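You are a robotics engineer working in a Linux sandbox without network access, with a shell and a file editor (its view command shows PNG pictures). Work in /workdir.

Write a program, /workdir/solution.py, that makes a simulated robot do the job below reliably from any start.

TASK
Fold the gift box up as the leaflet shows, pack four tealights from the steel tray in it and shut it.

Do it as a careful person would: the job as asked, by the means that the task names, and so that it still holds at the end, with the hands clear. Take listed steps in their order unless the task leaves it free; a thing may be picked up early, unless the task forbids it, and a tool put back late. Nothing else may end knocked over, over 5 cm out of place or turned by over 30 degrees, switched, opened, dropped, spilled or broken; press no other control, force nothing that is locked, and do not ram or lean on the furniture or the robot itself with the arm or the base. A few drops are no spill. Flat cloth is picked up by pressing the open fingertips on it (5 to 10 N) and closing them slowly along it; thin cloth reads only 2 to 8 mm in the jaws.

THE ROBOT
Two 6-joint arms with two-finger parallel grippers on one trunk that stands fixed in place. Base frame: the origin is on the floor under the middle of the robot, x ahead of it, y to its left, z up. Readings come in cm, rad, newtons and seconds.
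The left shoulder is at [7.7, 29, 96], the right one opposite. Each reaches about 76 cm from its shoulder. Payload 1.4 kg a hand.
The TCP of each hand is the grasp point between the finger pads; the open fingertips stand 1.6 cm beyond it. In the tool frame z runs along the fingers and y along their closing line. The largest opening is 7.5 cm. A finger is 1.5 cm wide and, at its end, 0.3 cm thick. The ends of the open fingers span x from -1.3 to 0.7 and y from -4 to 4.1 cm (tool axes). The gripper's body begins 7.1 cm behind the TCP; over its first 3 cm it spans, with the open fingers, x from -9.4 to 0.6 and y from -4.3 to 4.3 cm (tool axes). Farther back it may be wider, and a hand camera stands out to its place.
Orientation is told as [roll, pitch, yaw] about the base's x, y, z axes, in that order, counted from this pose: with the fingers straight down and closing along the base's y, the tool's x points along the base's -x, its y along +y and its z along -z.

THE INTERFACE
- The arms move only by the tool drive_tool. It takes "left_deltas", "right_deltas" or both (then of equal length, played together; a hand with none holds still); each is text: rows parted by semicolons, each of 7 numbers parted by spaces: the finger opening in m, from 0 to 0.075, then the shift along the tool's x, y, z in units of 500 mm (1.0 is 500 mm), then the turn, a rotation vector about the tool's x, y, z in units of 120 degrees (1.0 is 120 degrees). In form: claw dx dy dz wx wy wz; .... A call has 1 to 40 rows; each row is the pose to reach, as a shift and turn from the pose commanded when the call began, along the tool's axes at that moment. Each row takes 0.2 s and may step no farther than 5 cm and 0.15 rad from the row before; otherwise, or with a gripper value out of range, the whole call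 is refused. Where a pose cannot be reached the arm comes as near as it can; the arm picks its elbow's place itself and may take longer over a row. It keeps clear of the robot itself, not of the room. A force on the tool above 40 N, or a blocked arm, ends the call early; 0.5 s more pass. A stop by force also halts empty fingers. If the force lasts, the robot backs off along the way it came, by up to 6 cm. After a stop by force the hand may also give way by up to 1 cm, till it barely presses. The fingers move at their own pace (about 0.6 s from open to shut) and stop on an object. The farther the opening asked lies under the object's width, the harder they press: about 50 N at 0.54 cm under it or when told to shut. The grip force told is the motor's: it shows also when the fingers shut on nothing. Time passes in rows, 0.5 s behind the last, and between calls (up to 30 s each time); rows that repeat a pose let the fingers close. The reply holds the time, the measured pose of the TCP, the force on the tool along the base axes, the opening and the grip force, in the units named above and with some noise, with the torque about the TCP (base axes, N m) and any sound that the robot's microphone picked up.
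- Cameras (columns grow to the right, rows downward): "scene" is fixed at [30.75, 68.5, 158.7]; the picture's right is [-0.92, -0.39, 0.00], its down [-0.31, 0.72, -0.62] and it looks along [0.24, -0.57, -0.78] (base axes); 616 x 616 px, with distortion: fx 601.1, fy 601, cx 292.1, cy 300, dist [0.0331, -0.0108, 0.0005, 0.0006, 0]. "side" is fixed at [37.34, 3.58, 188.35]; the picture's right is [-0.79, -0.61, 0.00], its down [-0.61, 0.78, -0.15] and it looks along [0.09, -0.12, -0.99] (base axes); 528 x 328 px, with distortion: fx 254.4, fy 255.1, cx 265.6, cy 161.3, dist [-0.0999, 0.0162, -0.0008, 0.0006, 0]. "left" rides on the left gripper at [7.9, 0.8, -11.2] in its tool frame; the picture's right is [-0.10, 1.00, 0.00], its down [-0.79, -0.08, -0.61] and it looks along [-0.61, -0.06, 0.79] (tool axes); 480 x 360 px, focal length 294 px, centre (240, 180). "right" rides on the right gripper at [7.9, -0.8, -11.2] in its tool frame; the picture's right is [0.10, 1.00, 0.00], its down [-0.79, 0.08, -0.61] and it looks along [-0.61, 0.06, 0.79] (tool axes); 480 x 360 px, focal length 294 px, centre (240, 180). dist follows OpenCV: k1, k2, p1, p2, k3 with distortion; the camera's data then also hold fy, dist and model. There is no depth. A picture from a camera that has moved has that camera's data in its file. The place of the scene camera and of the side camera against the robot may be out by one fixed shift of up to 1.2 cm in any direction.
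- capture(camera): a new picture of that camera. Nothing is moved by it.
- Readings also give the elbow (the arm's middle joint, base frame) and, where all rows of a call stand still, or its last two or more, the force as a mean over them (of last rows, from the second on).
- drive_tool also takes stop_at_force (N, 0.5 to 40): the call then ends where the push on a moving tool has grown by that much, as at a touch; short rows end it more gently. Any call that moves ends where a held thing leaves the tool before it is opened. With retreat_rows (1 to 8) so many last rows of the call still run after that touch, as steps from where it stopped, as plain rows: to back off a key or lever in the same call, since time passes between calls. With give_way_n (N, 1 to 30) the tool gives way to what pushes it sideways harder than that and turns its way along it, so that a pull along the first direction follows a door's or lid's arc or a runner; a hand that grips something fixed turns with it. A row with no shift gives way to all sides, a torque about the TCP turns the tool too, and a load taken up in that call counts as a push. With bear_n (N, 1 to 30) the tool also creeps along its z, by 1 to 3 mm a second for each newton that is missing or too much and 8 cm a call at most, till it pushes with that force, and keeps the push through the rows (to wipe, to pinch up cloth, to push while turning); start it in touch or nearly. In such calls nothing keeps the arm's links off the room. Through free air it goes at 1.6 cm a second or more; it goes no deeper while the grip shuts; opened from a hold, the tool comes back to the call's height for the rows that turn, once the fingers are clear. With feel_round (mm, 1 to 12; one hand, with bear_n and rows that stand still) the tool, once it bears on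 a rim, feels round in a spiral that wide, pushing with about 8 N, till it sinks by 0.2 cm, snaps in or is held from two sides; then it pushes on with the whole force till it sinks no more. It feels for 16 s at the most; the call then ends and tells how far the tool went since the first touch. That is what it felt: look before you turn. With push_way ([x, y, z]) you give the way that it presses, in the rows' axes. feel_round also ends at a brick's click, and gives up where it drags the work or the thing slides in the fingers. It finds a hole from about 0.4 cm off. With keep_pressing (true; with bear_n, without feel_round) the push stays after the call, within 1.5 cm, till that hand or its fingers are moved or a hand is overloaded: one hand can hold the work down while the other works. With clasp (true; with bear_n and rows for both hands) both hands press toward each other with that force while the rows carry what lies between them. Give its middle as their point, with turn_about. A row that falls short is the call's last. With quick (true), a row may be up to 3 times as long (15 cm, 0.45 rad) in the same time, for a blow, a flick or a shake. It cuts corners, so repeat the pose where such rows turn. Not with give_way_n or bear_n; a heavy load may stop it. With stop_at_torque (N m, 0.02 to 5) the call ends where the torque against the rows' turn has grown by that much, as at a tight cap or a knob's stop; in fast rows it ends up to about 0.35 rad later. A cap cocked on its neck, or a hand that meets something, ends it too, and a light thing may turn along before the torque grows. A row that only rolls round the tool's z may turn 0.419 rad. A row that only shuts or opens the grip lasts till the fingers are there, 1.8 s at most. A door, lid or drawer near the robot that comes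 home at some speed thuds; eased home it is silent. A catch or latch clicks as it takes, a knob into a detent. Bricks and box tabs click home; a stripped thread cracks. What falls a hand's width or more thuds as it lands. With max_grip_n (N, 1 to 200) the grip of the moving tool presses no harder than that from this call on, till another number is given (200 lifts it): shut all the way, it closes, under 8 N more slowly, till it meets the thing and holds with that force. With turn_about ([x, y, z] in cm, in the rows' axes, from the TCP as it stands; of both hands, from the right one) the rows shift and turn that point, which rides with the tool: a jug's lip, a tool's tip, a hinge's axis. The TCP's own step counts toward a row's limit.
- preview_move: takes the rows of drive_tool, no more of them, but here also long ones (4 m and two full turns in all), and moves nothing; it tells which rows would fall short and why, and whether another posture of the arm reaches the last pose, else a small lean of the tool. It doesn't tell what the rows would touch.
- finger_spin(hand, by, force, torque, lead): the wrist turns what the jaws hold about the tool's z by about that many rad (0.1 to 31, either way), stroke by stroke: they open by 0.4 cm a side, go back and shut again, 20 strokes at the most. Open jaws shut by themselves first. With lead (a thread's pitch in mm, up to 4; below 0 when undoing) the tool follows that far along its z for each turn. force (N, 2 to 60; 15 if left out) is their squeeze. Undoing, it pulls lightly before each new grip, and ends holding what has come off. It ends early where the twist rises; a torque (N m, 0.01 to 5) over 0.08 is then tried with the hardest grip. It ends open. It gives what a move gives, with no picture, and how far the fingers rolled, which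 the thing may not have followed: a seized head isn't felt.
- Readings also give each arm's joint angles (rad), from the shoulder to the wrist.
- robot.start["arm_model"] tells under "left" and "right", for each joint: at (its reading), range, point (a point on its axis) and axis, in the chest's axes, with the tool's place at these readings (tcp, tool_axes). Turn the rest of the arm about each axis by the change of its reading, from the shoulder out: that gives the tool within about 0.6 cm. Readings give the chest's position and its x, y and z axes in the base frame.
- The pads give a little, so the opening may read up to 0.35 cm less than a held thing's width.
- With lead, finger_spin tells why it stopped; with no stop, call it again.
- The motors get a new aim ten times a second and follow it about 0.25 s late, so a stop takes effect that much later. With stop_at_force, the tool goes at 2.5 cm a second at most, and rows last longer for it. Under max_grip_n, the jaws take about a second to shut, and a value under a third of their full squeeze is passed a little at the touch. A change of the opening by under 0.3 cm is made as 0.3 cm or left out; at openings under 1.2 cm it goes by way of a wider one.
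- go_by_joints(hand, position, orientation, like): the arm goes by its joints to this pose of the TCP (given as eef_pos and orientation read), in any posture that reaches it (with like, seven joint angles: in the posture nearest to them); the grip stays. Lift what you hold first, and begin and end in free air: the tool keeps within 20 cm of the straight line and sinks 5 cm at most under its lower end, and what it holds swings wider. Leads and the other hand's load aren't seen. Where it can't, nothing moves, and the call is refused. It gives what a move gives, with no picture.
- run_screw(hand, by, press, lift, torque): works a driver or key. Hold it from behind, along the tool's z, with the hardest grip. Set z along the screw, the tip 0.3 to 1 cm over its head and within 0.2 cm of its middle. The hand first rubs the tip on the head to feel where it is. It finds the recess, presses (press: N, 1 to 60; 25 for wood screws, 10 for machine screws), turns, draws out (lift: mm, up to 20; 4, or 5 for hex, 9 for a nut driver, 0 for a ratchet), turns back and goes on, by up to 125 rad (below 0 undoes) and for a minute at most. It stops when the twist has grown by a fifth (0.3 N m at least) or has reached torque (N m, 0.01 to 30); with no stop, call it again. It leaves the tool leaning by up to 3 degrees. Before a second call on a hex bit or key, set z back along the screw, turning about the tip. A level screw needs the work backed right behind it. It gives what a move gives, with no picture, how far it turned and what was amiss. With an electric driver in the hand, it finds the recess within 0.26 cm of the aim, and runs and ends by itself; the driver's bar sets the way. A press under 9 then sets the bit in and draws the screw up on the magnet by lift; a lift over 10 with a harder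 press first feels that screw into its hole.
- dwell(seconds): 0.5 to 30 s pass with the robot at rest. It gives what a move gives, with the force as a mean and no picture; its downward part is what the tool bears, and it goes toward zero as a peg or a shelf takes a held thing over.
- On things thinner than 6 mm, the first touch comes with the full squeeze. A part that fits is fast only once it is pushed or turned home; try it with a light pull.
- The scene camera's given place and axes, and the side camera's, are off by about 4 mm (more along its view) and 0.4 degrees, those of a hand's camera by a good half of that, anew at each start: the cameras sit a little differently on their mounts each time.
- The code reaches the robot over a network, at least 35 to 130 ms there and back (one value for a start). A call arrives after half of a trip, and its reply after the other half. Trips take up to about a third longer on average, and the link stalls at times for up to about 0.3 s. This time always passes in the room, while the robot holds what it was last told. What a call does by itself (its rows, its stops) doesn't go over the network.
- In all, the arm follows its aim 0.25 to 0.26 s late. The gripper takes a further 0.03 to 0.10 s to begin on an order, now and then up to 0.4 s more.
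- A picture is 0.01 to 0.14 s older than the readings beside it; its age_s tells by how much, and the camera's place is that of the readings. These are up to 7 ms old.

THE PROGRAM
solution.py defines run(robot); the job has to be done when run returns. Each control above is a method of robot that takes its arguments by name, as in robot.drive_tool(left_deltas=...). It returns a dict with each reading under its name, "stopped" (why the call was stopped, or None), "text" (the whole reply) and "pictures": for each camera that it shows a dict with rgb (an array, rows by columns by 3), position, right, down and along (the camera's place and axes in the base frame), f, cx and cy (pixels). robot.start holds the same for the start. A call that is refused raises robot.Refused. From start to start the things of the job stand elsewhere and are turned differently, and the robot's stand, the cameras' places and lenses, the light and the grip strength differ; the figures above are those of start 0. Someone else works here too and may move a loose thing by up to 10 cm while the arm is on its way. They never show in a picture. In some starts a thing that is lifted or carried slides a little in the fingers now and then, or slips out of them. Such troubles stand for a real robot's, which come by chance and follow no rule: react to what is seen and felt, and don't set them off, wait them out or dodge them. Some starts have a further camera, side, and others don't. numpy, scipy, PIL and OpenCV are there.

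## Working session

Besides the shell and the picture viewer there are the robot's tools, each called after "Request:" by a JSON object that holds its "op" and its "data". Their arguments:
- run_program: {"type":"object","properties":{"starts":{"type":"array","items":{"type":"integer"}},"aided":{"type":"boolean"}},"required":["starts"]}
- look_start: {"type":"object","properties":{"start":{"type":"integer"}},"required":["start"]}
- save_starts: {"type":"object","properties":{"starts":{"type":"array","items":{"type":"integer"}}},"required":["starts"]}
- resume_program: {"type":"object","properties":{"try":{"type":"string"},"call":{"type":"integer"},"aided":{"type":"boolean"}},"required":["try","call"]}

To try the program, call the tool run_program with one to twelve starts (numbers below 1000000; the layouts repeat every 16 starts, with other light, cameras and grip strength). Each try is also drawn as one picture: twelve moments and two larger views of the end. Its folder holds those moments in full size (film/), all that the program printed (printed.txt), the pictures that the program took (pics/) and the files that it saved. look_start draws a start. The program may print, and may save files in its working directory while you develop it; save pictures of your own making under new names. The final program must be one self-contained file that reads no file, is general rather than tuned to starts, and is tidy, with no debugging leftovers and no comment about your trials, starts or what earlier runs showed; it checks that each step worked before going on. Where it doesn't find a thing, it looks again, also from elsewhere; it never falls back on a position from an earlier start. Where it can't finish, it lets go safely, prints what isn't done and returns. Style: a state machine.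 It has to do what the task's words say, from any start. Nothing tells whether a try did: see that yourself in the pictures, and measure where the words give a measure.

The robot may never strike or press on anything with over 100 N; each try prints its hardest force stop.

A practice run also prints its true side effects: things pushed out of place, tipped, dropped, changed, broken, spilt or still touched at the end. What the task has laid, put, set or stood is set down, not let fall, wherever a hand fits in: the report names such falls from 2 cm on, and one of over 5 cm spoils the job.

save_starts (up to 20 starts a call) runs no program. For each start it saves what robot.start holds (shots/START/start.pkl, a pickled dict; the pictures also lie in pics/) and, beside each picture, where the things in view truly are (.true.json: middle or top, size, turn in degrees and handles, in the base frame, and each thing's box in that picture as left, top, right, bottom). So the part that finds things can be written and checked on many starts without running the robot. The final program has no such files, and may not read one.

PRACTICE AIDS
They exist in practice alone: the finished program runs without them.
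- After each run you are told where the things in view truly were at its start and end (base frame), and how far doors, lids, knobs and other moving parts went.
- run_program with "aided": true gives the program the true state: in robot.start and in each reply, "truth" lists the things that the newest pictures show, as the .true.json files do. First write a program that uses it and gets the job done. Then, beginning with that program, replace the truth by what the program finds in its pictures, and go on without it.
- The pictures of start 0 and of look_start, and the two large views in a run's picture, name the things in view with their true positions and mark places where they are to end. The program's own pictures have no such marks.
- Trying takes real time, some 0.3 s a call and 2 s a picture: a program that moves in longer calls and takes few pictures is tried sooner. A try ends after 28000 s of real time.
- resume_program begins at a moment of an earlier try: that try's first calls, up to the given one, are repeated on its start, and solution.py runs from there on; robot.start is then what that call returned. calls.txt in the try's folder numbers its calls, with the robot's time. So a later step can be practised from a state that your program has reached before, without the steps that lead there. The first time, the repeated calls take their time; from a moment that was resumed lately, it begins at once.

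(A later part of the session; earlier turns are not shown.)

```bash
cd /workdir && cat src/g_packing.py src/b_box.py
```

```text
    # -- the lid

    def back_angles(self):
        angles = self.belief.angles
        return angles["back"], angles["lid"]

    def expect_back(self, *pairs):
        self.belief.guesses = [{"back": back, "lid": lid} for back, lid in pairs]
        self.belief.expect_shift(0.6, 2)

    def lid_section(self, hand):
        return Section(self.arms[hand], "back", samples=[(-8, 0), (-8, 30), (3, 30)])

    def stop_front(self, hand):
        """Stand shut fingers before the front wall, so that the box cannot slide that way."""
        cut = Section(self.arms[hand], "front", samples=[(0, 18), (0, 35)])
        self.approach(hand, cut.stop((-3, 12), 10).tip, 0)
        self.look(hand)
        self.move(hand, cut.stop((-2.5, 8), 35), cut.stop((-2, 3), 35), cut.stop((-0.6, 3), 35, speed=1))
        self.holding.add(hand)
        return cut

    def lift_by_wing(self, hand):
        """Lift the lid by a wing, so that its end stays off the table."""
        belief = self.belief

        def grasp(hinge, fin, share, lift):
            """On a wing, with the lid lifted so far; the hand turns by a `share` of that."""
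            side = side_of(hinge)
            wing = panel_poses(belief.box, {**belief.angles, "back": 0.8 * lift, "lid": 0.2 * lift})[hinge]
            point = apply(wing, (side * (PANELS["wing+"].pivot[0] + 1.9), 24, CARD / 2))
            turn = rx(share * lift) @ ry(side * (90 - belief.angles[hinge])) @ attitude(fin)
            return pose(belief.box[:3, :3] @ turn, point)

        way = min(product(("wing+", "wing-"), (90, -90), (0.67, 0.45)), key=lambda way: -2 * way[2]
                  + self.arms[hand].awkwardness(*[grasp(*way, lift) for lift in (0, 30, 65)]))

        def stop(lift, gap=0):
            return Stop(grasp(*way, lift), gap, speed=2)

        self.approach(hand, backed_off(stop(0), 9).tip, 4)
        self.look(hand)
        self.expect_back((12, 0), (0, 0), (25, 3))
        self.move(hand, backed_off(stop(0, 4), 7), backed_off(stop(0, 4), 4), stop(0, 4))
        self.settle(hand)
        self.grip(hand, 0, 12)
        self.move(hand, *[stop(lift) for lift in (10, 20, 30, 40)])
        self.move(hand, stop(52), stop(65))
        self.wait(2)
        self.move(hand, *[stop(lift) for lift in (52, 40, 28)])
        self.grip(hand, 4, 12)
        self.move(hand, backed_off(stop(28, 4), 6))
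        self.approach(hand, self.lid_section(hand).stop((-19, 19), 10).tip, 7.5)
        self.look(hand)

    def sweep_lid(self, hand):
        """Slide a finger under the lid's end and sweep the back wall upright."""
        cut = self.lid_section(hand)
        self.approach(hand, cut.stop((-19, 19), 10).tip, 7.5)
        self.look(hand)
        back, lid = self.back_angles()
        x, z = on_lid(back, lid, LID)
        low = max(0.5, z - 2.5)
        self.expect_back((45, 10), (back, lid), (30, 5), (55, 20), (60, 40))
        self.move(hand, *[cut.stop(point, lean, OUTER, 7.5, speed=speed) for point, lean, speed in (
            ((x - 4, z + 7), 44, 3), ((x - 2.5, low), 50, 1.5), ((x + 2, low), 50, 1.5))])
        way = ((back + 10, 8, 50, 14.3), (max(back + 15, 35), 11, 50, 14), (55, 12, 50, 13.8),
               (75, 14, 48, 13.5), (88, 24, 45, 13.2), (90, 36, 42, 13))
        self.move(hand, *[cut.stop(on_lid(b, l, along), lean, OUTER, 7.5, 0.5 * heading(b + l + 90), 2)
                          for b, l, lean, along in way])
        self.wait(1.5)
        self.move(hand, cut.stop(on_lid(80, 22, 13), 45, OUTER, 7.5, speed=2),
                  cut.stop(on_lid(55, 15, 13.5), 48, OUTER, 7.5, speed=2),
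                  cut.stop(on_lid(55, 15, 13.5) + [-11, 2], 50, OUTER, 7.5))
        self.look(hand)

    def close_lid(self, hand, front):
        """One hand, astride the back corner, brings the lid down. The other, which waits in the
        section `front`, folds the flap in and stays at the rim as a shoehorn for it."""
        belief, helper, cut = self.belief, front.arm.hand, self.lid_section(hand)

        def astride(back, lid, push=0.0, speed=1.5, off=0.0):
            lean = np.interp(back + lid, (65, 90, 120, 157, 180), (50, 42, 38, 34, 14))
            inward = heading(back + lid + 90)
            off += CARD / 2 + 0.35 * max(0, inward @ [cos(lean), sin(lean)])
            point = on_lid(back, lid, np.interp(back + lid, (157, 180), (6.3, 6.9)), off)
            return cut.stop(point, lean, INNER, 7.5, push * inward, speed)

        def at_flap(lid, flap, offset, push=0.0, speed=1.2):
            x, z = on_panels([90, lid, flap], [WALL, LID, FLAP], 0)
            return front.stop(np.array([2 * HALF_LENGTH - x, z]) - offset, 18, force=(push, 0), speed=speed)

        def at_rim(x, z, push=0.0):
            return front.stop((x, z), 22, force=(push, 0), speed=0.8)

        back, lid = self.back_angles()
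        upright = max(lid + 10, 25)
        self.parked.discard(hand)
        self.move(hand, cut.stop((-23, 15), 38, gap=7.5))
        self.expect_back((50, 50), (45, 15), (65, 55), (55, 30), (90, 90), (80, 75))
        self.move(hand, astride(back, lid, speed=2.5, off=3), astride(back, lid, off=0.5),
                  astride((back + 90) / 2, (lid + upright) / 2, 1), astride(90, upright, 1))
        self.move(hand, *[astride(90, fold, 2) for fold in np.linspace(upright, 67, 4)[1:]])
        self.settle(hand)
        self.move(helper, front.stop((-3, 3), 35), front.stop((-4, 8.5), 18))
        self.settle(helper)
        belief.guesses = [{"lid": fold} for fold in (64, 54, 74)]
        belief.expect_angle("back", 90, 1)
        belief.loosen(3, "flap")
        self.look(helper)
        lid, flap = belief.angles["lid"], belief.angles["flap"]
        self.expect_back((90, 92), (50, 55), (80, 75), (65, 55), (90, 80), (45, 25))
        belief.expect_angle("flap", 70, 12)
        self.move(helper, at_flap(lid, flap, (1.3, 1.1)), at_flap(lid, flap, (0.3, 1.0), 1),
                  *[at_flap(lid, fold, (0.3, 1.0), 3) for fold in np.linspace(flap, 100, 4)[1:]])
        self.move_both({hand: [astride(90, 72, 4, 0.5)], helper: [at_flap(69, 103, (0.3, 1.0), 4, 0.8)]})
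        self.move_both({hand: [astride(90, 79, 6, 0.5)], helper: [at_rim(1.3, 5.0, 4)]})
        self.move(hand, astride(90, 88, 13, 0.5))
        self.wait(1)
        self.move_both({hand: [astride(90, 90, 10, 0.5)], helper: [at_rim(0.4, 6.0), at_rim(-2.5, 6.2)]})
        self.wait(1.5)
        self.move(hand, astride(90, 90), astride(90, 90, off=2.5),
                  cut.stop((-3, 14), 25, gap=7.5), cut.stop((-16, 22), 15, gap=7.5))
        self.move(helper, front.stop((-5, 12), 18))
        self.holding.discard(helper)
        self.look(helper)

    def push_box(self, hand, distance):
        """Push the shut box to the robot's left, with two fingers on its wall."""
        belief = self.belief

        def stop(travel, height, speed=2.5):
            yaw = azimuth(belief.box[:3, 1] * np.sign(belief.box[1, 1]))
            point = belief.box[:3, 3] + rz(yaw) @ [travel - HALF_LENGTH - 1.3, 0, height]
            return Stop(pose(attitude(yaw, 25), point), 7.5, speed=speed)

        self.approach(hand, stop(-3, 13).tip, 7.5)
        self.look(hand)
        goal = shift(*(stop(distance, 0).tip - stop(0, 0).tip)[:2, 3]) @ belief.box
        self.move(hand, stop(-2, 9), stop(-2, 2.8), stop(distance, 2.8, 1), stop(distance - 2, 2.8),
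                  stop(distance - 3, 13))
        belief.expect_box(goal, 1.0, 4)
        self.look(hand)

    # -- the tray and the tealights

    def tealights(self, view, height=None):
        self.belief.see_fingertips(view)
        height = self.belief.table + WAX if height is None else height
        return view.find_tealights(self.belief.camera(view)[0], height)

    def see_tray(self, hand):
        """Whether the tray shows in the hand's camera, near where it is believed to be."""
        view = self.view(hand)
        self.belief.see_fingertips(view)
        found = find_tray(view, self.belief.camera(view)[0], self.tray, self.belief.table)
        if found is not None:
            self.tray = found
        return found is not None

    def locate_tray(self, hand):
        """Look at the tray from above, if need be from several sides."""
        for aside in ((0, 0, 0), (0, 8, 0), (0, -8, 0), (-7, 0, 0)):
            self.approach(hand, self.arms[hand].viewpoint(self.tray[:3, 3] + aside, 40), 0)
            if self.see_tray(hand):
                return
        raise Failed("the tray is not to be seen")

    def slide_tray(self, hand, goal):
        """Take the tray by the middle of one side of its rim and slide it to a place."""
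        arm, tray = self.arms[hand], self.tray
        grasps = [pose(rz(side)) @ pose(attitude(fin, lean), (TRAY_HALF - 0.3, 0, 0))
                  for side, fin, lean in product((0, 90, 180, 270), (90, -90), (0, 15, 30))]
        grasp = min(grasps, key=lambda grasp: arm.awkwardness(tray @ grasp, goal @ grasp) + 3 * grasp[2, 2])
        self.approach(hand, tray @ grasp @ shift(3, 0, -15), 0)
        if not self.see_tray(hand) or apart(self.tray, tray)[0] > 3:
            raise Failed("the tray is not where it was")
        start = Stop(self.tray @ grasp, 4.5, speed=1)
        self.move(hand, backed_off(start, 8), backed_off(start, 3))
        self.settle(hand)
        self.move(hand, start, raised(start, -1.5, 1))
        level = shift(z=arm.tip[2, 3] + 0.2 - start.tip[2, 3])
        start, end = Stop(level @ start.tip, 4.5), Stop(level @ goal @ grasp, 0, speed=2)
        self.move(hand, start)
        self.grip(hand, 0)
        if not 0.07 < arm.opening < 0.9:
            raise Failed("the tray's rim is not between the fingers")
        if self.tray_home is None:
            self.tray_home = self.tray
        try:
            self.move(hand, end)
            self.settle(hand)
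        finally:
            self.tray = inverse(level) @ arm.tip @ inverse(grasp)
        self.grip(hand, 3.5)
        self.move(hand, backed_off(Stop(end.tip), 10))

    def holds_tealight(self, hand):
        arm = self.arms[hand]
        return arm.gap == 0 and 1.5 < arm.opening < 5.6 and arm.squeeze > 3

    def over(self, hand, point, height, gap, speed=2.5):
        return Stop(self.arms[hand].reaching(np.r_[point[:2], self.belief.table + height], 28), gap, speed=speed)

    def take_tealight(self, hand, light):
        for _ in range(3):
            self.move(hand, backed_off(self.over(hand, light, 1, 7), 11, 3.5))
            seen = self.tealights(self.view(hand))
            if not seen:
                raise Failed("the tealight is not where it was")
            nearest = min(seen, key=lambda point: np.linalg.norm(point - light))
            moved, light = np.linalg.norm(nearest - light) > 2.5, nearest
            if not moved:
                break
        self.move(hand, backed_off(self.over(hand, light, 1, 7), 2.8), self.over(hand, light, 0.8, 7, 1.2))
        self.settle(hand)
        self.grip(hand, 0, 12)
        if not self.holds_tealight(hand):
            raise Failed("the fingers have missed the tealight")

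    def set_tealight(self, hand, place):
        """Carry the tealight just over the walls and stand it at a place on the box's floor."""
        arm, belief, height = self.arms[hand], self.belief, 8.0
        self.move(hand, self.over(hand, arm.tip[:3, 3], height, 0),
                  self.over(hand, apply(belief.box, place), height, 0, 3), through=False)
        view = self.look(hand)
        offsets = [point - arm.tip[:3, 3] for point in self.tealights(view, arm.tip[2, 3] + 1.3)]
        offset = min(offsets + [np.full(3, 9.0)], key=np.linalg.norm)
        point = apply(belief.box, place) - offset * (np.linalg.norm(offset[:2]) < 2)
        self.move(hand, self.over(hand, point, 6.8, 0), self.over(hand, point, 3.4, 0), through=False)
        self.settle(hand)
        self.move(hand, self.over(hand, point, 0.55, 0, 1), through=False)
        if arm.tip[2, 3] > belief.table + 2.6:
            raise Failed("something is under the tealight")
        self.grip(hand, 6.2)
        self.move(hand, self.over(hand, point, 11, 6.2))


# ---------------------------------------------------------------- the box's cut
# Box frame: origin under the middle of the floor, y toward the lid, z up.
# Panels of the +x side end in "+", their mirror images in "-".

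CARD = 0.26
HALF_WIDTH, HALF_LENGTH, EAR_CREASE = 8.15, 8.65, 8.32
WALL, RIM, INNER_WALL, LID, FLAP, WING = 4.77, 0.68, 4.68, 16.3, 3.83, 4.01


class Panel:
    """A convex piece of card, hinged on its parent; the outline lies in the flat blank."""

    def __init__(self, parent, pivot, axis, outline):
        self.parent = parent
        self.pivot = np.array([*pivot, CARD / 2])
        self.axis = np.array([*axis, 0.0])
        outline = np.array(outline, float)
        self.corners = np.c_[outline, np.zeros(len(outline))]
        sides = np.roll(outline, -1, 0) - outline
        outward = np.c_[sides[:, 1], -sides[:, 0], np.zeros(len(sides))]
        self.normals = np.vstack([outward, [0, 0, 1], [0, 0, -1]])
        self.levels = np.r_[(outward[:, :2] * outline).sum(1), CARD, 0]
        samples, tangents = [], []
        for corner, side in zip(outline, sides):
            length = np.linalg.norm(side)
            count = max(1, int(length / 0.55))
            samples += [[*(corner + side * (i + 0.5) / count), 0] for i in range(count)]
            tangents += [[*(side / length), 0]] * count
        self.samples, self.tangents = np.array(samples), np.array(tangents)
        self.on_crease = (np.abs(np.cross(self.samples - self.pivot, self.axis)[:, 2]) < 1e-6) & bool(parent)


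def cut_blank():
    def mirror(outline):
        return [(-x, y) for x, y in outline][::-1]

    def whole(half):
        return half + mirror(half)

    panels = {
        "floor": Panel(None, (0, 0), (1, 0), whole([(8.15, -8.65), (8.15, 8.65)])),
        "front": Panel("floor", (0, -8.65), (-1, 0), whole([(8.2, -13.42), (8.2, -8.65)])),
        "rim": Panel("front", (0, -13.42), (-1, 0), whole([(7.9, -14.1), (8.1, -13.42)])),
        "inner": Panel("rim", (0, -14.1), (-1, 0), whole([(7.55, -18.78), (7.85, -14.1)])),
        "back": Panel("floor", (0, 8.65), (1, 0), whole([(8.15, 8.65), (8.15, 13.42)])),
        "lid": Panel("back", (0, 13.42), (1, 0), whole([(7.65, 13.42), (7.65, 29.72)])),
        "flap": Panel("lid", (0, 29.72), (1, 0), whole([(7.1, 29.72), (6.0, 33.55)])),
    }
    for s, tag in ((1, "+"), (-1, "-")):
        sided = list if s > 0 else mirror
        panels["side" + tag] = Panel("floor", (8.15 * s, 0), (0, -s), sided(
            [(8.15, -8.32), (12.9, -8.32), (12.9, 8.32), (8.15, 8.32)]))
        panels["front ear" + tag] = Panel("side" + tag, (0, -8.32), (-1, 0), sided(
            [(8.4, -14.3), (11.65, -14.3), (12.7, -12.3), (12.7, -8.32), (8.4, -8.32)]))
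        panels["back ear" + tag] = Panel("side" + tag, (0, 8.32), (1, 0), sided(
            [(8.45, 8.32), (12.72, 8.32), (12.72, 11.9), (11.66, 13.78), (8.45, 13.78)]))
        panels["wing" + tag] = Panel("lid", (7.65 * s, 0), (0, -s), sided(
            [(7.65, 13.9), (8.95, 14.5), (10.0, 15.6), (10.85, 16.8), (11.66, 18.3),
             (11.66, 27.4), (7.65, 28.8)]))
    return panels


PANELS = cut_blank()
NAMES = list(PANELS)
HINGES = NAMES[1:]


def hangs_on(name, hinge):
    while name is not None and name != hinge:
        name = PANELS[name].parent
    return name is not None


PARENTS = np.array([NAMES.index(panel.parent or "floor") for panel in PANELS.values()])
MOVES_WITH = np.array([[hangs_on(name, hinge) for hinge in HINGES] for name in NAMES], float)


def panel_poses(box, angles):
    poses = {}
    for name, panel in PANELS.items():
        if panel.parent is None:
            poses[name] = box
        else:
            fold = turn_about(panel.axis * np.radians(angles.get(name, 0.0)), panel.pivot)
            poses[name] = poses[panel.parent] @ fold
    return poses


def first_hits(poses, origin, directions):
    """For each ray the index of the first panel that it meets (or -1), and how far off."""
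    depth, index = np.full(len(directions), 1e9), np.full(len(directions), -1)
    for i, (name, panel) in enumerate(PANELS.items()):
        local = inverse(poses[name])
        rate = directions @ local[:3, :3].T @ panel.normals.T
        rate[np.abs(rate) < 1e-9] = 1e-9
        crossing = (panel.levels - panel.normals @ apply(local, origin)) / rate
        enters = np.where(rate < 0, crossing, 0).max(1)
        leaves = np.where(rate > 0, crossing, 1e9).min(1)
        nearer = (enters < leaves) & (enters < depth)
        depth[nearer], index[nearer] = enters[nearer], i
    return index, depth


def heading(degrees):
    """In the upright plane across a crease (x inward, z up): where a panel folded so far points."""
    return np.array([-cos(degrees), sin(degrees)])


def on_panels(folds, lengths, off=CARD / 2):
    """In that plane: the end of a row of panels, moved `off` the last one's outer face."""
    total = np.cumsum(folds)
    return [0, CARD / 2] + heading(total) @ lengths + off * heading(total[-1] - 90)


def on_inner_wall(front, roll, along, off=CARD / 2):
    return on_panels([front, 0.55 * roll, 0.45 * roll], [WALL, RIM, along], off)


def on_lid(back, lid, along, off=CARD / 2):
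    return on_panels([back, lid], [WALL, along], off)
```

```bash
cd /workdir && cat src/e_arms.py dev.py
```

```text
# ---------------------------------------------------------------- moving the arms

STIFFNESS = np.array([80, 80, 80, 12, 10, 10.0])  # of the joints, N m per rad
DEAD_BAND = np.array([0.007, 0.024, 0.0165, 0.021, 0.021, 0.015])  # from their friction, rad
SAG = np.array([0, 0.0045, 0.002, 0, 0, 0])  # under the arm's weight, rad
WRIST = (-4.4, 0, -18.3)  # seen from the fingertips
NEAR_LIMIT, RIGHT_LIMIT = 25, -38.5  # for the wrist: the chest is in the way, and maybe a shelf


class Stop:
    """A place on a hand's way: the tip's pose, the opening, and the force to push with
    at a point that lies `aside` along the fingers' closing line."""

    def __init__(self, tip, gap=None, force=(0, 0, 0), speed=2.5, aside=0.0):
        self.tip, self.gap, self.speed = tip, gap, speed
        self.force = np.r_[force, np.cross(aside * tip[:3, 1], force)]


class Arm:
    """Turns ways of the true fingertips into commands that allow for the joints' offsets,
    friction and softness."""

    def __init__(self, hand, chain, belief, reply):
        self.hand, self.chain, self.belief = hand, chain, belief
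        self.read(reply)
        self.restart()

    def restart(self):
        self.command = self.chain.tip(self.joints)
        self.aim, self.lead = self.joints.copy(), np.zeros(6)
        self.gap, self.force, self.extra = self.opening, np.zeros(6), np.zeros(6)

    def read(self, reply):
        self.joints = np.array(reply[self.hand + "_joint angles"])[JOINTS]
        self.opening = reply[self.hand + "_finger_gap"]
        self.squeeze = reply[self.hand + "_grip_force"]

    @property
    def tip(self):
        return self.belief.true_tip(self.hand, self.joints)

    @property
    def aimed_tip(self):
        return self.belief.true_tip(self.hand, self.aim)

    def solve(self, tip, near=None):
        """The joint readings at which the true fingertips stand at a pose."""
        offsets, tip = self.belief.offsets(self.hand), shift(*-self.belief.arm_shift(self.hand)) @ tip
        low, high = self.chain.limits.T + offsets + [[0.06], [-0.06]]
        low[2], high[3] = 0.7 + offsets[2], 1.42 + offsets[3]
        start = self.chain.guess(tip) if near is None else near + offsets
        return self.chain.solve(tip, start, low, high) - offsets

    def posture(self, tip):
        """The joint readings for a pose, and how far short of it they fall."""
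        q = self.solve(tip)
        distance, angle = apart(tip, self.belief.true_tip(self.hand, q))
        return q, distance + 10 * angle

    def bearing(self, point):
        return azimuth(point - self.chain.points[0])

    def radius(self, point):
        return np.linalg.norm((point - self.chain.points[0])[:2])

    def awkwardness(self, *tips):
        total = 0
        for tip in tips:
            q, shortfall = self.posture(tip)
            total += (shortfall + 0.3 * abs(q[5]) + 0.004 * (self.radius(tip[:3, 3]) - 36) ** 2
                      + np.maximum(0, (NEAR_LIMIT, RIGHT_LIMIT) - apply(tip, WRIST)[:2]).sum())
        return total

    def reaching(self, point, lean, offset=shift()):
        """A pose at a point, with the camera toward the shoulder as far as the wrist has room."""
        for turn in range(0, 111, 10):
            tip = pose(attitude(self.bearing(point) - min(turn, 80), lean + max(0, turn - 80) / 5), point) @ offset
            if apply(tip, WRIST)[1] > RIGHT_LIMIT:
                break
        return tip

    def viewpoint(self, point, distance):
        """A pose from which the hand's camera sees a point well clear of the fingers."""
        return self.reaching(point, np.clip(3 * (self.radius(point) - 42), 0, 35),
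                             shift(distance * sin(23) - 7.9, 0, 12.8 - distance * cos(23)))

    def steps(self, stops):
        """Joint aims, openings and forces, one for each row."""
        tip, q, gap, force, steps = self.aimed_tip, self.aim, self.gap, self.force, []
        for stop in stops:
            end_gap = gap if stop.gap is None else stop.gap
            distance, angle = apart(tip, stop.tip)
            count = int(np.ceil(max(distance / stop.speed, angle / min(0.13, 0.1 * stop.speed),
                                    abs(end_gap - gap) / 2.5,
                                    np.linalg.norm(stop.force[:3] - force[:3]) / 4, 0.1) - 0.05))
            for i in range(1, count + 1):
                share = i / count
                q = self.solve(between(tip, stop.tip, share), q)
                steps.append((q, gap + share * (end_gap - gap), force + share * (stop.force - force)))
            tip, gap, force = stop.tip, end_gap, stop.force
        return steps

    def command_for(self, q, lead, force):
        torque = self.chain.jacobian(q).T @ (force + self.extra) / 100
        low, high = self.chain.limits.T + [[0.005], [-0.005]]
        return self.chain.tip(np.clip(q + lead - SAG + torque / STIFFNESS, low, high))

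    def commands(self, steps):
        """Lead each joint by its dead band in the way that it has to go."""
        rows, lack = [], (self.aim - self.joints) * (not self.force.any())
        for q, gap, force in steps:
            rate = np.clip((q - self.aim + lack) / 0.003, -1, 1)
            self.lead = rate * DEAD_BAND + (1 - np.abs(rate)) * self.lead * 0.7
            lack = 0.6 * lack
            self.aim, self.gap, self.force = q, gap, force
            rows.append((self.command_for(q, self.lead, force), gap))
        return rows

    def text_for(self, rows):
        """The rows (tip pose, opening) as drive_tool takes them."""
        origin, lines = TIP @ inverse(self.command), []
        for self.command, gap in rows:
            delta = origin @ self.command @ inverse(TIP)
            numbers = np.r_[np.clip(gap, 0, 7.5) / 100, delta[:3, 3] / 50,
                            rotation_vector(delta[:3, :3]) / np.radians(120)]
            lines.append(" ".join(f"{n:.6f}" for n in numbers))
        return "; ".join(lines)

    def insist(self, limit):
        """Push harder from now on, by what would take up the tip's lag."""
        jacobian = self.chain.jacobian(self.joints)[:3]
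        softness = jacobian / STIFFNESS @ jacobian.T / 100
        extra = self.extra[:3] + 0.5 * np.linalg.solve(softness, (self.aimed_tip - self.tip)[:3, 3])
        self.extra[:3] = extra * limit / max(limit, np.linalg.norm(extra))

    def correction(self):
        """A row that takes up what the joints still lack of their aims."""
        lack = self.aim - self.joints
        onward = np.sign(lack) * np.maximum(np.sign(lack) * self.lead + np.abs(lack), DEAD_BAND)
        self.lead = np.where(np.abs(lack) > 0.003, np.clip(onward, -2 * DEAD_BAND, 2 * DEAD_BAND),
                             0.5 * self.lead)
        return [(self.command_for(self.aim, self.lead, self.force), self.gap)]


class Stopped(Failed):
    """A move that the robot cut short."""


class Body:
    """The robot: both arms and the cameras."""

    def __init__(self, robot):
        self.robot = robot
        start = robot.start
        chest = pose(np.array(start["chest axes"]).T, start["chest position"])
        chains = {hand: Chain(start["arm_model"][hand], chest) for hand in HANDS}
        self.belief = Belief(chains)
        self.arms = {hand: Arm(hand, chains[hand], self.belief, start) for hand in HANDS}
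        self.fixed_cameras = [name for name in start["pictures"] if name not in HANDS]

    def call(self, control, **arguments):
        reply = getattr(self.robot, control)(**arguments)
        if "left_joint angles" in reply:
            for arm in self.arms.values():
                arm.read(reply)
        return reply

    def view(self, name):
        picture = self.call("capture", camera=name)["pictures"][name]
        return View(name, picture, {hand: arm.joints for hand, arm in self.arms.items()},
                    {hand: arm.opening for hand, arm in self.arms.items()})

    def wait(self, seconds):
        self.call("dwell", seconds=seconds)

    def play(self, rows, through=True, **options):
        """Send rows (tip pose, opening) for one hand or both, split where they step too far."""
        length = max(len(r) for r in rows.values())
        rows = {hand: r + r[-1:] * (length - len(r)) for hand, r in rows.items()}
        last = {hand: self.arms[hand].command for hand in rows}
        fine = {hand: [] for hand in rows}
        to_tcp = inverse(TIP)
        for i in range(length):
            spans = [apart(last[hand] @ to_tcp, rows[hand][i][0] @ to_tcp) for hand in rows]
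            parts = int(max(max(d / 4.7, a / 0.147) for d, a in spans)) + 1
            for hand in rows:
                tip, gap = rows[hand][i]
                fine[hand] += [(between(last[hand], tip, (k + 1) / parts), gap) for k in range(parts)]
                last[hand] = tip
        done, count = 0, len(next(iter(fine.values())))
        while done < count:
            reply = self.call("drive_tool", **options, **{
                hand + "_deltas": self.arms[hand].text_for(fine[hand][done:done + 40])
                for hand in fine})
            stop = reply["stopped"] or ""
            shortfalls = [float(cm) + 10 * float(rad) for cm, rad in
                          re.findall(r"short by ([\d.]+) cm and ([\d.]+) rad", reply["text"])]
            if through and "held thing left" in stop:
                done += int(re.search(r"row (\d+)", stop)[1])
            elif stop or max(shortfalls, default=0) > 3:
                for hand in fine:
                    self.arms[hand].restart()
                raise Stopped(stop or "out of reach")
            else:
                done += 40
            if stop or shortfalls:  # the robot now counts from where the hands stand
                for hand in fine:
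                    self.arms[hand].command = self.arms[hand].chain.tip(self.arms[hand].joints)
                if stop or done < count:
                    return self.play({hand: fine[hand][min(done, count - 1):] for hand in fine}, through, **options)

    def move(self, hand, *stops, **options):
        self.move_both({hand: stops}, **options)

    def move_both(self, ways, **options):
        self.play({hand: self.arms[hand].commands(self.arms[hand].steps(stops))
                   for hand, stops in ways.items()}, **options)

    def trace(self, hand, *ways, limit=4):
        """Go along one list of stops after the other, pushing harder where the hand lags."""
        arm = self.arms[hand]
        for stops in ways:
            self.move(hand, *stops)
            arm.insist(limit)
        arm.extra = np.zeros(6)

    def grip(self, hand, gap, force=200):
        """Move the fingers alone, and wait until they are there."""
        arm = self.arms[hand]
        arm.gap = gap
        self.play({hand: [(arm.command, gap)]}, max_grip_n=force)

    def settle(self, hand, tolerance=0.25, tries=2):
        """Bring a hand that is in free air to where it was sent."""
        arm = self.arms[hand]
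        for _ in range(tries):
            if apart(arm.tip, arm.aimed_tip)[0] < tolerance:
                break
            self.play({hand: arm.correction()})

    def swing(self, hand, tip):
        """Go by the joints; this also makes the robot's own aim known again."""
        arm = self.arms[hand]
        q = arm.solve(tip)
        command = arm.chain.tip(q)
        tcp = command @ inverse(TIP)
        angles = Rotation.from_matrix(tcp[:3, :3] @ FINGERS_DOWN).as_euler("xyz")
        reply = self.call("go_by_joints", hand=hand, position=tcp[:3, 3].tolist(),
                          orientation=angles.tolist(), like=np.insert(q, 2, 0).tolist())
        if reply["stopped"]:
            arm.restart()
            raise Stopped(reply["stopped"])
        arm.command, arm.aim = command, q
        arm.lead, arm.force, arm.extra = np.zeros((3, 6))


OUTER, MIDDLE, INNER = -1, 0, 1  # of the two fingers, across a crease


class Section:
    """A hand that works in the upright plane across a crease, its fingers closing in that plane:
    x runs inward from the crease, z up from the table."""

    def __init__(self, arm, hinge, along=0.0, samples=((0, 0), (0, -35)), aside=0.0):
        """`samples` are pairs of x and lean that the hand will have to reach. It stands `aside`
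        toward its camera, to keep the fingers' sloping sides off a wall."""
        self.arm, self.hinge, self.along, self.aside = arm, hinge, along, aside
        costs = {}
        for self.yaw in (90, -90):
            costs[self.yaw] = arm.awkwardness(*[self.stop((x, 1), lean).tip for x, lean in samples])
        self.yaw = min(costs, key=costs.get)
        self.awkwardness = costs[self.yaw]

    @property
    def frame(self):
        panel = PANELS[self.hinge]
        inward = np.cross(panel.axis, [0, 0, 1])
        origin = panel.pivot * [1, 1, 0] + np.abs(panel.axis) * self.along
        return self.arm.belief.box @ pose(rz(azimuth(inward)), origin)

    @property
    def sense(self):
        return -np.sign(self.yaw)

    @property
    def lean(self):
        return np.degrees(np.arcsin(self.sense * self.arm.tip[2, 1]))

    def stop(self, point, lean=0.0, finger=MIDDLE, gap=0.0, force=(0, 0), speed=2.5,
             opening=None, share=1.0):
        """One finger at a point, the hand leaning outward. `opening` is asked for instead of
        `gap` to squeeze; with a `share` under 1 the other finger bears part of the force."""
        x, z = np.asarray(point) - finger * gap / 2 * np.array([cos(lean), sin(lean)])
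        frame = self.frame
        tip = frame @ pose(ry(-lean) @ attitude(self.yaw), (x, self.aside * self.sense, z))
        return Stop(tip, gap if opening is None else opening, frame[:3, :3] @ [force[0], 0, force[1]],
                    speed, finger * self.sense * share * gap / 2)

    def where(self, finger):
        """Where a finger has got to."""
        tip = inverse(self.frame) @ self.arm.tip
        return apply(tip, (0, finger * self.sense * self.arm.opening / 2, 0))[[0, 2]]
"""Development wrapper (not part of the solution)."""
import glob, pickle, os, sys, time, traceback
SRC=''.join(open(f).read() for f in sorted(glob.glob('/workdir/src/*.py')))
START=int(os.getcwd().split('start')[-1]) if 'start' in os.getcwd() else -1
ALL=os.path.abspath('all.py') if START>=0 else '/workdir/v/all.py'
open(ALL,'w').write(SRC)
exec(compile(SRC,ALL,'exec'),globals())
np.set_printoptions(linewidth=220,suppress=True,precision=2)
TRUE={'front wall':'front','wall top':'rim','inner wall':'inner','back wall':'back','lid':'lid','lid flap':'flap','right side':'side+','left side':'side-','right front ear':'front ear+','left front ear':'front ear-','right back ear':'back ear+','left back ear':'back ear-','right lid wing':'wing+','left lid wing':'wing-'}
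def short(n): return n.replace('front ear','fe').replace('back ear','be').replace('side','s').replace('wing','w').replace('front','fr').replace('inner','in').replace('back','bk').replace('flap','fl')
def where(k=3):
    st=[f.name for f in traceback.extract_stack() if f.filename==ALL and f.name not in('run','call','play','move','move_both','trace','steps','view')]
    return '/'.join(st[-k:])
class Enough(BaseException): pass
class Spy:
    """Wraps the robot: counts calls, keeps the truth."""
    def __init__(s,robot,n=0):
        s.r=robot; s.start=robot.start; s.Refused=robot.Refused; s.n=n; s.truth={}; s.lights=[]; s.last=robot.start; s.job=None; s.before={}
        s.trace=open('trace.txt','w',buffering=1); s.note(robot.start); s.picture=None
    def note(s,r):
        if 't' in r: s.last=r
        for t in r.get('truth') or []: s.truth[t['name']]=dict(t,n=s.n)
        if r.get('truth'): s.lights=[t for t in r['truth'] if t['name']=='tealight']
        txt=[l for l in r.get('text','').split('\n') if l.strip() and not l.startswith(('t:','left_','right_','chest','truth')) and 'so far' not in l and 'picture' not in l and 'joints allow' not in l and l.strip()!='taken']
        if txt or r.get('stopped'): print('   [%d] %s !!'%(s.n,where(2)),[t[:170].replace('; the commanded pose is now the measured one','') for t in txt] or r.get('stopped'))
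    def __getattr__(s,k):
        def f(**a):
            s.n+=1; r=getattr(s.r,k)(**a); s.note(r)
            if k=='capture': s.picture=r['pictures'][a['camera']]
            elif s.job is not None:
                line='[%d] %.0f %s'%(s.n,s.last['t'],where(2))+('' if k=='drive_tool' else ' '+k[:5]); I=inverse(s.job.belief.box); g=lambda v:','.join('%.1f'%x for x in v)
                line=line.replace('press_down','pd').replace('fold_up/','')
                for h in HANDS:
                    if h+'_deltas' in a or a.get('hand')==h:
                        arm=s.job.arms[h]; arm.read(r); p=(I@arm.tip)[:3,3]; d=(I@arm.aimed_tip)[:3,3]
                        line+=' %s %s err %s g%.1f N%.0f F%.0f'%(h[0],g(p),g(p-d),arm.opening,arm.squeeze,np.linalg.norm(r[h+'_force']))
                now=s.now(); ch=' '.join('%s=%.0f'%(short(h),v) for h,v in now.items() if abs(v-s.before.get(h,0))>0.9); s.before.update({h:v for h,v in now.items() if abs(v-s.before.get(h,0))>0.9})
                b=s.box(); print(line,'|',ch,*(['|',b] if b!=s.before.get('box') else []),file=s.trace); s.before['box']=b
            return r
        return f
    def now(s): return {TRUE[n[9:]]:t['now'] for n,t in sorted(s.truth.items()) if 'now' in t and n[9:] in TRUE}
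    def fresh(s,h): return any(TRUE.get(n[9:])==h and t['n']==s.n for n,t in s.truth.items())
    def box(s):
        b=s.truth.get('gift box'); return '' if not b else '%.1f %.1f %.0f'%(*b['centre'][:2],b['yaw'])+(' tilt %s'%b['tilt'] if b['tilt'] else '')
def draw(belief,view,k=1):
    im=cv2.resize(view.rgb[:,:,::-1],None,fx=k,fy=k,interpolation=cv2.INTER_CUBIC).copy()
    e,idx,_,noise=belief.edge_rows(view)
    if len(idx):
        off,ok=view.find_edges(*e,4); ok&=np.abs(off)<0.6*noise+0.6
        for a,c,o in zip(e[0],e[2],ok): cv2.circle(im,tuple(((a+.5)*k*8).astype(int)-4),9,[(0,160,0),(255,0,0),(0,255,255),(255,255,0)][c] if o else (0,0,255),-1,cv2.LINE_AA,3)
    return im
def compare(b,now,box,said=None,fresh=lambda h:True):
    out=''
    if box: out='box %.1f %.1f %.0f z%.1f |'%(*(b.x[:2]-box['centre'][:2]),wrap(np.degrees(b.x[2])-box['yaw']),b.table-74)
    for h,a in b.angles.items():
        t=now.get(h); bad=t is not None and fresh(h) and abs(a-t)>(6 if h not in('rim','inner') else 15)
        if (bad or abs(a-(said or {}).get(h,0))>4):
            out+=' %s=%.0f~%.0f'%(short(h),a,b.doubt(h))+('' if t is None else '(%.0f%s)'%(t,'' if fresh(h) else '?'))+'*'*int(bad)
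            if said is not None: said[h]=a
    return out
_see,_fit,_view=Belief.see,Belief.fit,Body.view
SAID={}; SPY=None; FITS=[]
def fit(self,view):
    r=_fit(self,view); FITS.append((r[0].sum(),r[1].sum())); return r
def see(self,*views):
    if SPY is None: return _see(self,*views)
    os.makedirs('looks',exist_ok=True); FITS.clear(); spy=SPY; view=views[-1]; n=view.n
    pickle.dump(dict(name=view.name,picture=view.picture,joints=view.joints,gaps=view.gaps,more=[(v.name,v.picture,v.joints,v.gaps) for v in views[:-1]],belief={k:v for k,v in self.__dict__.items()},now=view.now,fresh=view.fresh,box=spy.truth.get('gift box'),where=where(4),lights=spy.lights),open('looks/%03d.pkl'%n,'wb'))
    t=time.process_time(); ok=_see(self,*views); best=max(FITS,key=lambda f:f[0]-.6*f[1])
    cv2.imwrite('looks/%03d.jpg'%n,np.hstack([draw(self,v) for v in views if v.rgb.shape==view.rgb.shape]))
    print('[%d] %s %s %d/%d x%d%s'%(n,where(2).replace('/look',''),view.name[0:2],*best,len(FITS),'' if ok else ' LOST'),compare(self,view.now,spy.truth.get('gift box'),SAID,lambda h:any(h in v.fresh for v in views)))
    return ok
def view(self,name):
    v=_view(self,name); v.n=SPY.n; v.picture=SPY.picture; v.now=SPY.now(); v.fresh=[h for h in HINGES if SPY.fresh(h)]; return v
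Belief.see,Belief.fit,Body.view=see,fit,view
_tray=find_tray
def find_tray(view,camera,near,table):
    m=_tray(view,camera,near,table); t=SPY.truth.get('steel tray') if SPY else None
    if SPY:
        os.makedirs('looks',exist_ok=True); pickle.dump(dict(name=view.name,picture=view.picture,camera=camera,near=near,table=table,tray=t),open('looks/tray%03d.pkl'%view.n,'wb'))
        print('[%d] tray'%SPY.n,None if m is None else '%.1f %.1f %.0f'%(*m[:2,3],azimuth(m[:,0])),'true',t and (t['centre'][:2],t['yaw']))
    return m
_lights=Hands.tealights
def tealights(self,view,height=None):
    L=_lights(self,view,height); T=[np.array(t['centre']) for t in SPY.lights]
    os.makedirs('looks',exist_ok=True); pickle.dump(dict(name=view.name,picture=view.picture,camera=self.belief.camera(view)[0],height=height,table=self.belief.table,lights=SPY.lights),open('looks/lights%03d.pkl'%view.n,'wb'))
    print('[%d] %s lights %d/%d'%(SPY.n,where(1),len(L),len(T)),*['%.1f,%.1f'%tuple(min((p-t for t in T),key=lambda d:np.linalg.norm(d[:2]))[:2]) for p in L if T]); return L
Hands.tealights=tealights
def pad(b):
    n=len(b.x)
    if n<72:
        b.x=np.r_[b.x,np.zeros(72-n)]; c=np.eye(72)*1e-4; c[:n,:n]=b.cov; b.cov=c
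def checkpoint(job,name):
    r=job.robot; job.robot=None; os.makedirs('cp',exist_ok=True)
    pickle.dump((job,name,r.n,r.truth),open('cp/%03d_%s.pkl'%(r.n,name),'wb')); job.robot=r
def restore(path,robot):
    global SPY
    job,name,n,truth=pickle.load(open(path,'rb')); SPY=job.robot=Spy(robot,n); SPY.truth={**truth,**SPY.truth}; SPY.job=job
    for k,v in Job(SPY).__dict__.items(): job.__dict__.setdefault(k,v)
    pad(job.belief)
    return job,name
def drive(job,state,until=None,troubles=3,limit=2500,repeats=4):
    """The solution's own loop, with a log."""
    spy=job.robot; trouble=None; visits=Counter(); t0=time.time()
    try:
        while state is not None and state.__name__!=until:
            name=state.__name__; visits[name]+=1
            if visits[name]>repeats+5*(name=='pack')+4*(name=='raise_front_wall') or spy.last['t']>limit: print('ENOUGH in',name); break
            try:
                if trouble is not None: job.recover(trouble)
                checkpoint(job,name); print('== %s (call %d, t %.0f, real %.0f)'%(name,spy.n,spy.last['t'],time.time()-t0))
                state,trouble=state(),None
            except (Failed,spy.Refused) as e:
                trouble=e; troubles-=1; print('TROUBLE',type(e).__name__,e,'in','/'.join(f.name for f in traceback.extract_tb(e.__traceback__)[1:4]))
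                if troubles<0: break
        if state is not None and trouble is None: checkpoint(job,state.__name__)
    except Exception: traceback.print_exc(file=sys.stdout)
    print('END',state and state.__name__,'call',spy.n,'t %.0f real %.0f'%(spy.last['t'],time.time()-t0),' '.join('%s=%.0f'%(short(h),v) for h,v in spy.now().items()),'|',spy.box())
def begin(robot):
    global SPY
    SPY=Spy(robot); job=SPY.job=Job(SPY); return job
if START>=0: sys.stdout=open('log.txt','w',buffering=1)
def at_look(run,n,robot):
    """Resume at call n-1 of a run, where call n was a look."""
    cps=[p for p in sorted(glob.glob('/workdir/runs/%s/cp/*.pkl'%run),key=lambda p:int(os.path.basename(p).split('_')[0])) if int(os.path.basename(p).split('_')[0])<n]
    job,name=restore(cps[-1],robot); SPY.n=n-1
    look=pickle.load(open('/workdir/runs/%s/looks/%03d.pkl'%(run,n),'rb')); job.belief.__dict__.update(look['belief']); pad(job.belief)
    for h,arm in job.arms.items():
        arm.read(robot.start); arm.restart(); arm.chain=job.belief.chains[h] if hasattr(job.belief,'chains') else arm.chain
    job.parked.discard(look['name'])
    return job,name
```

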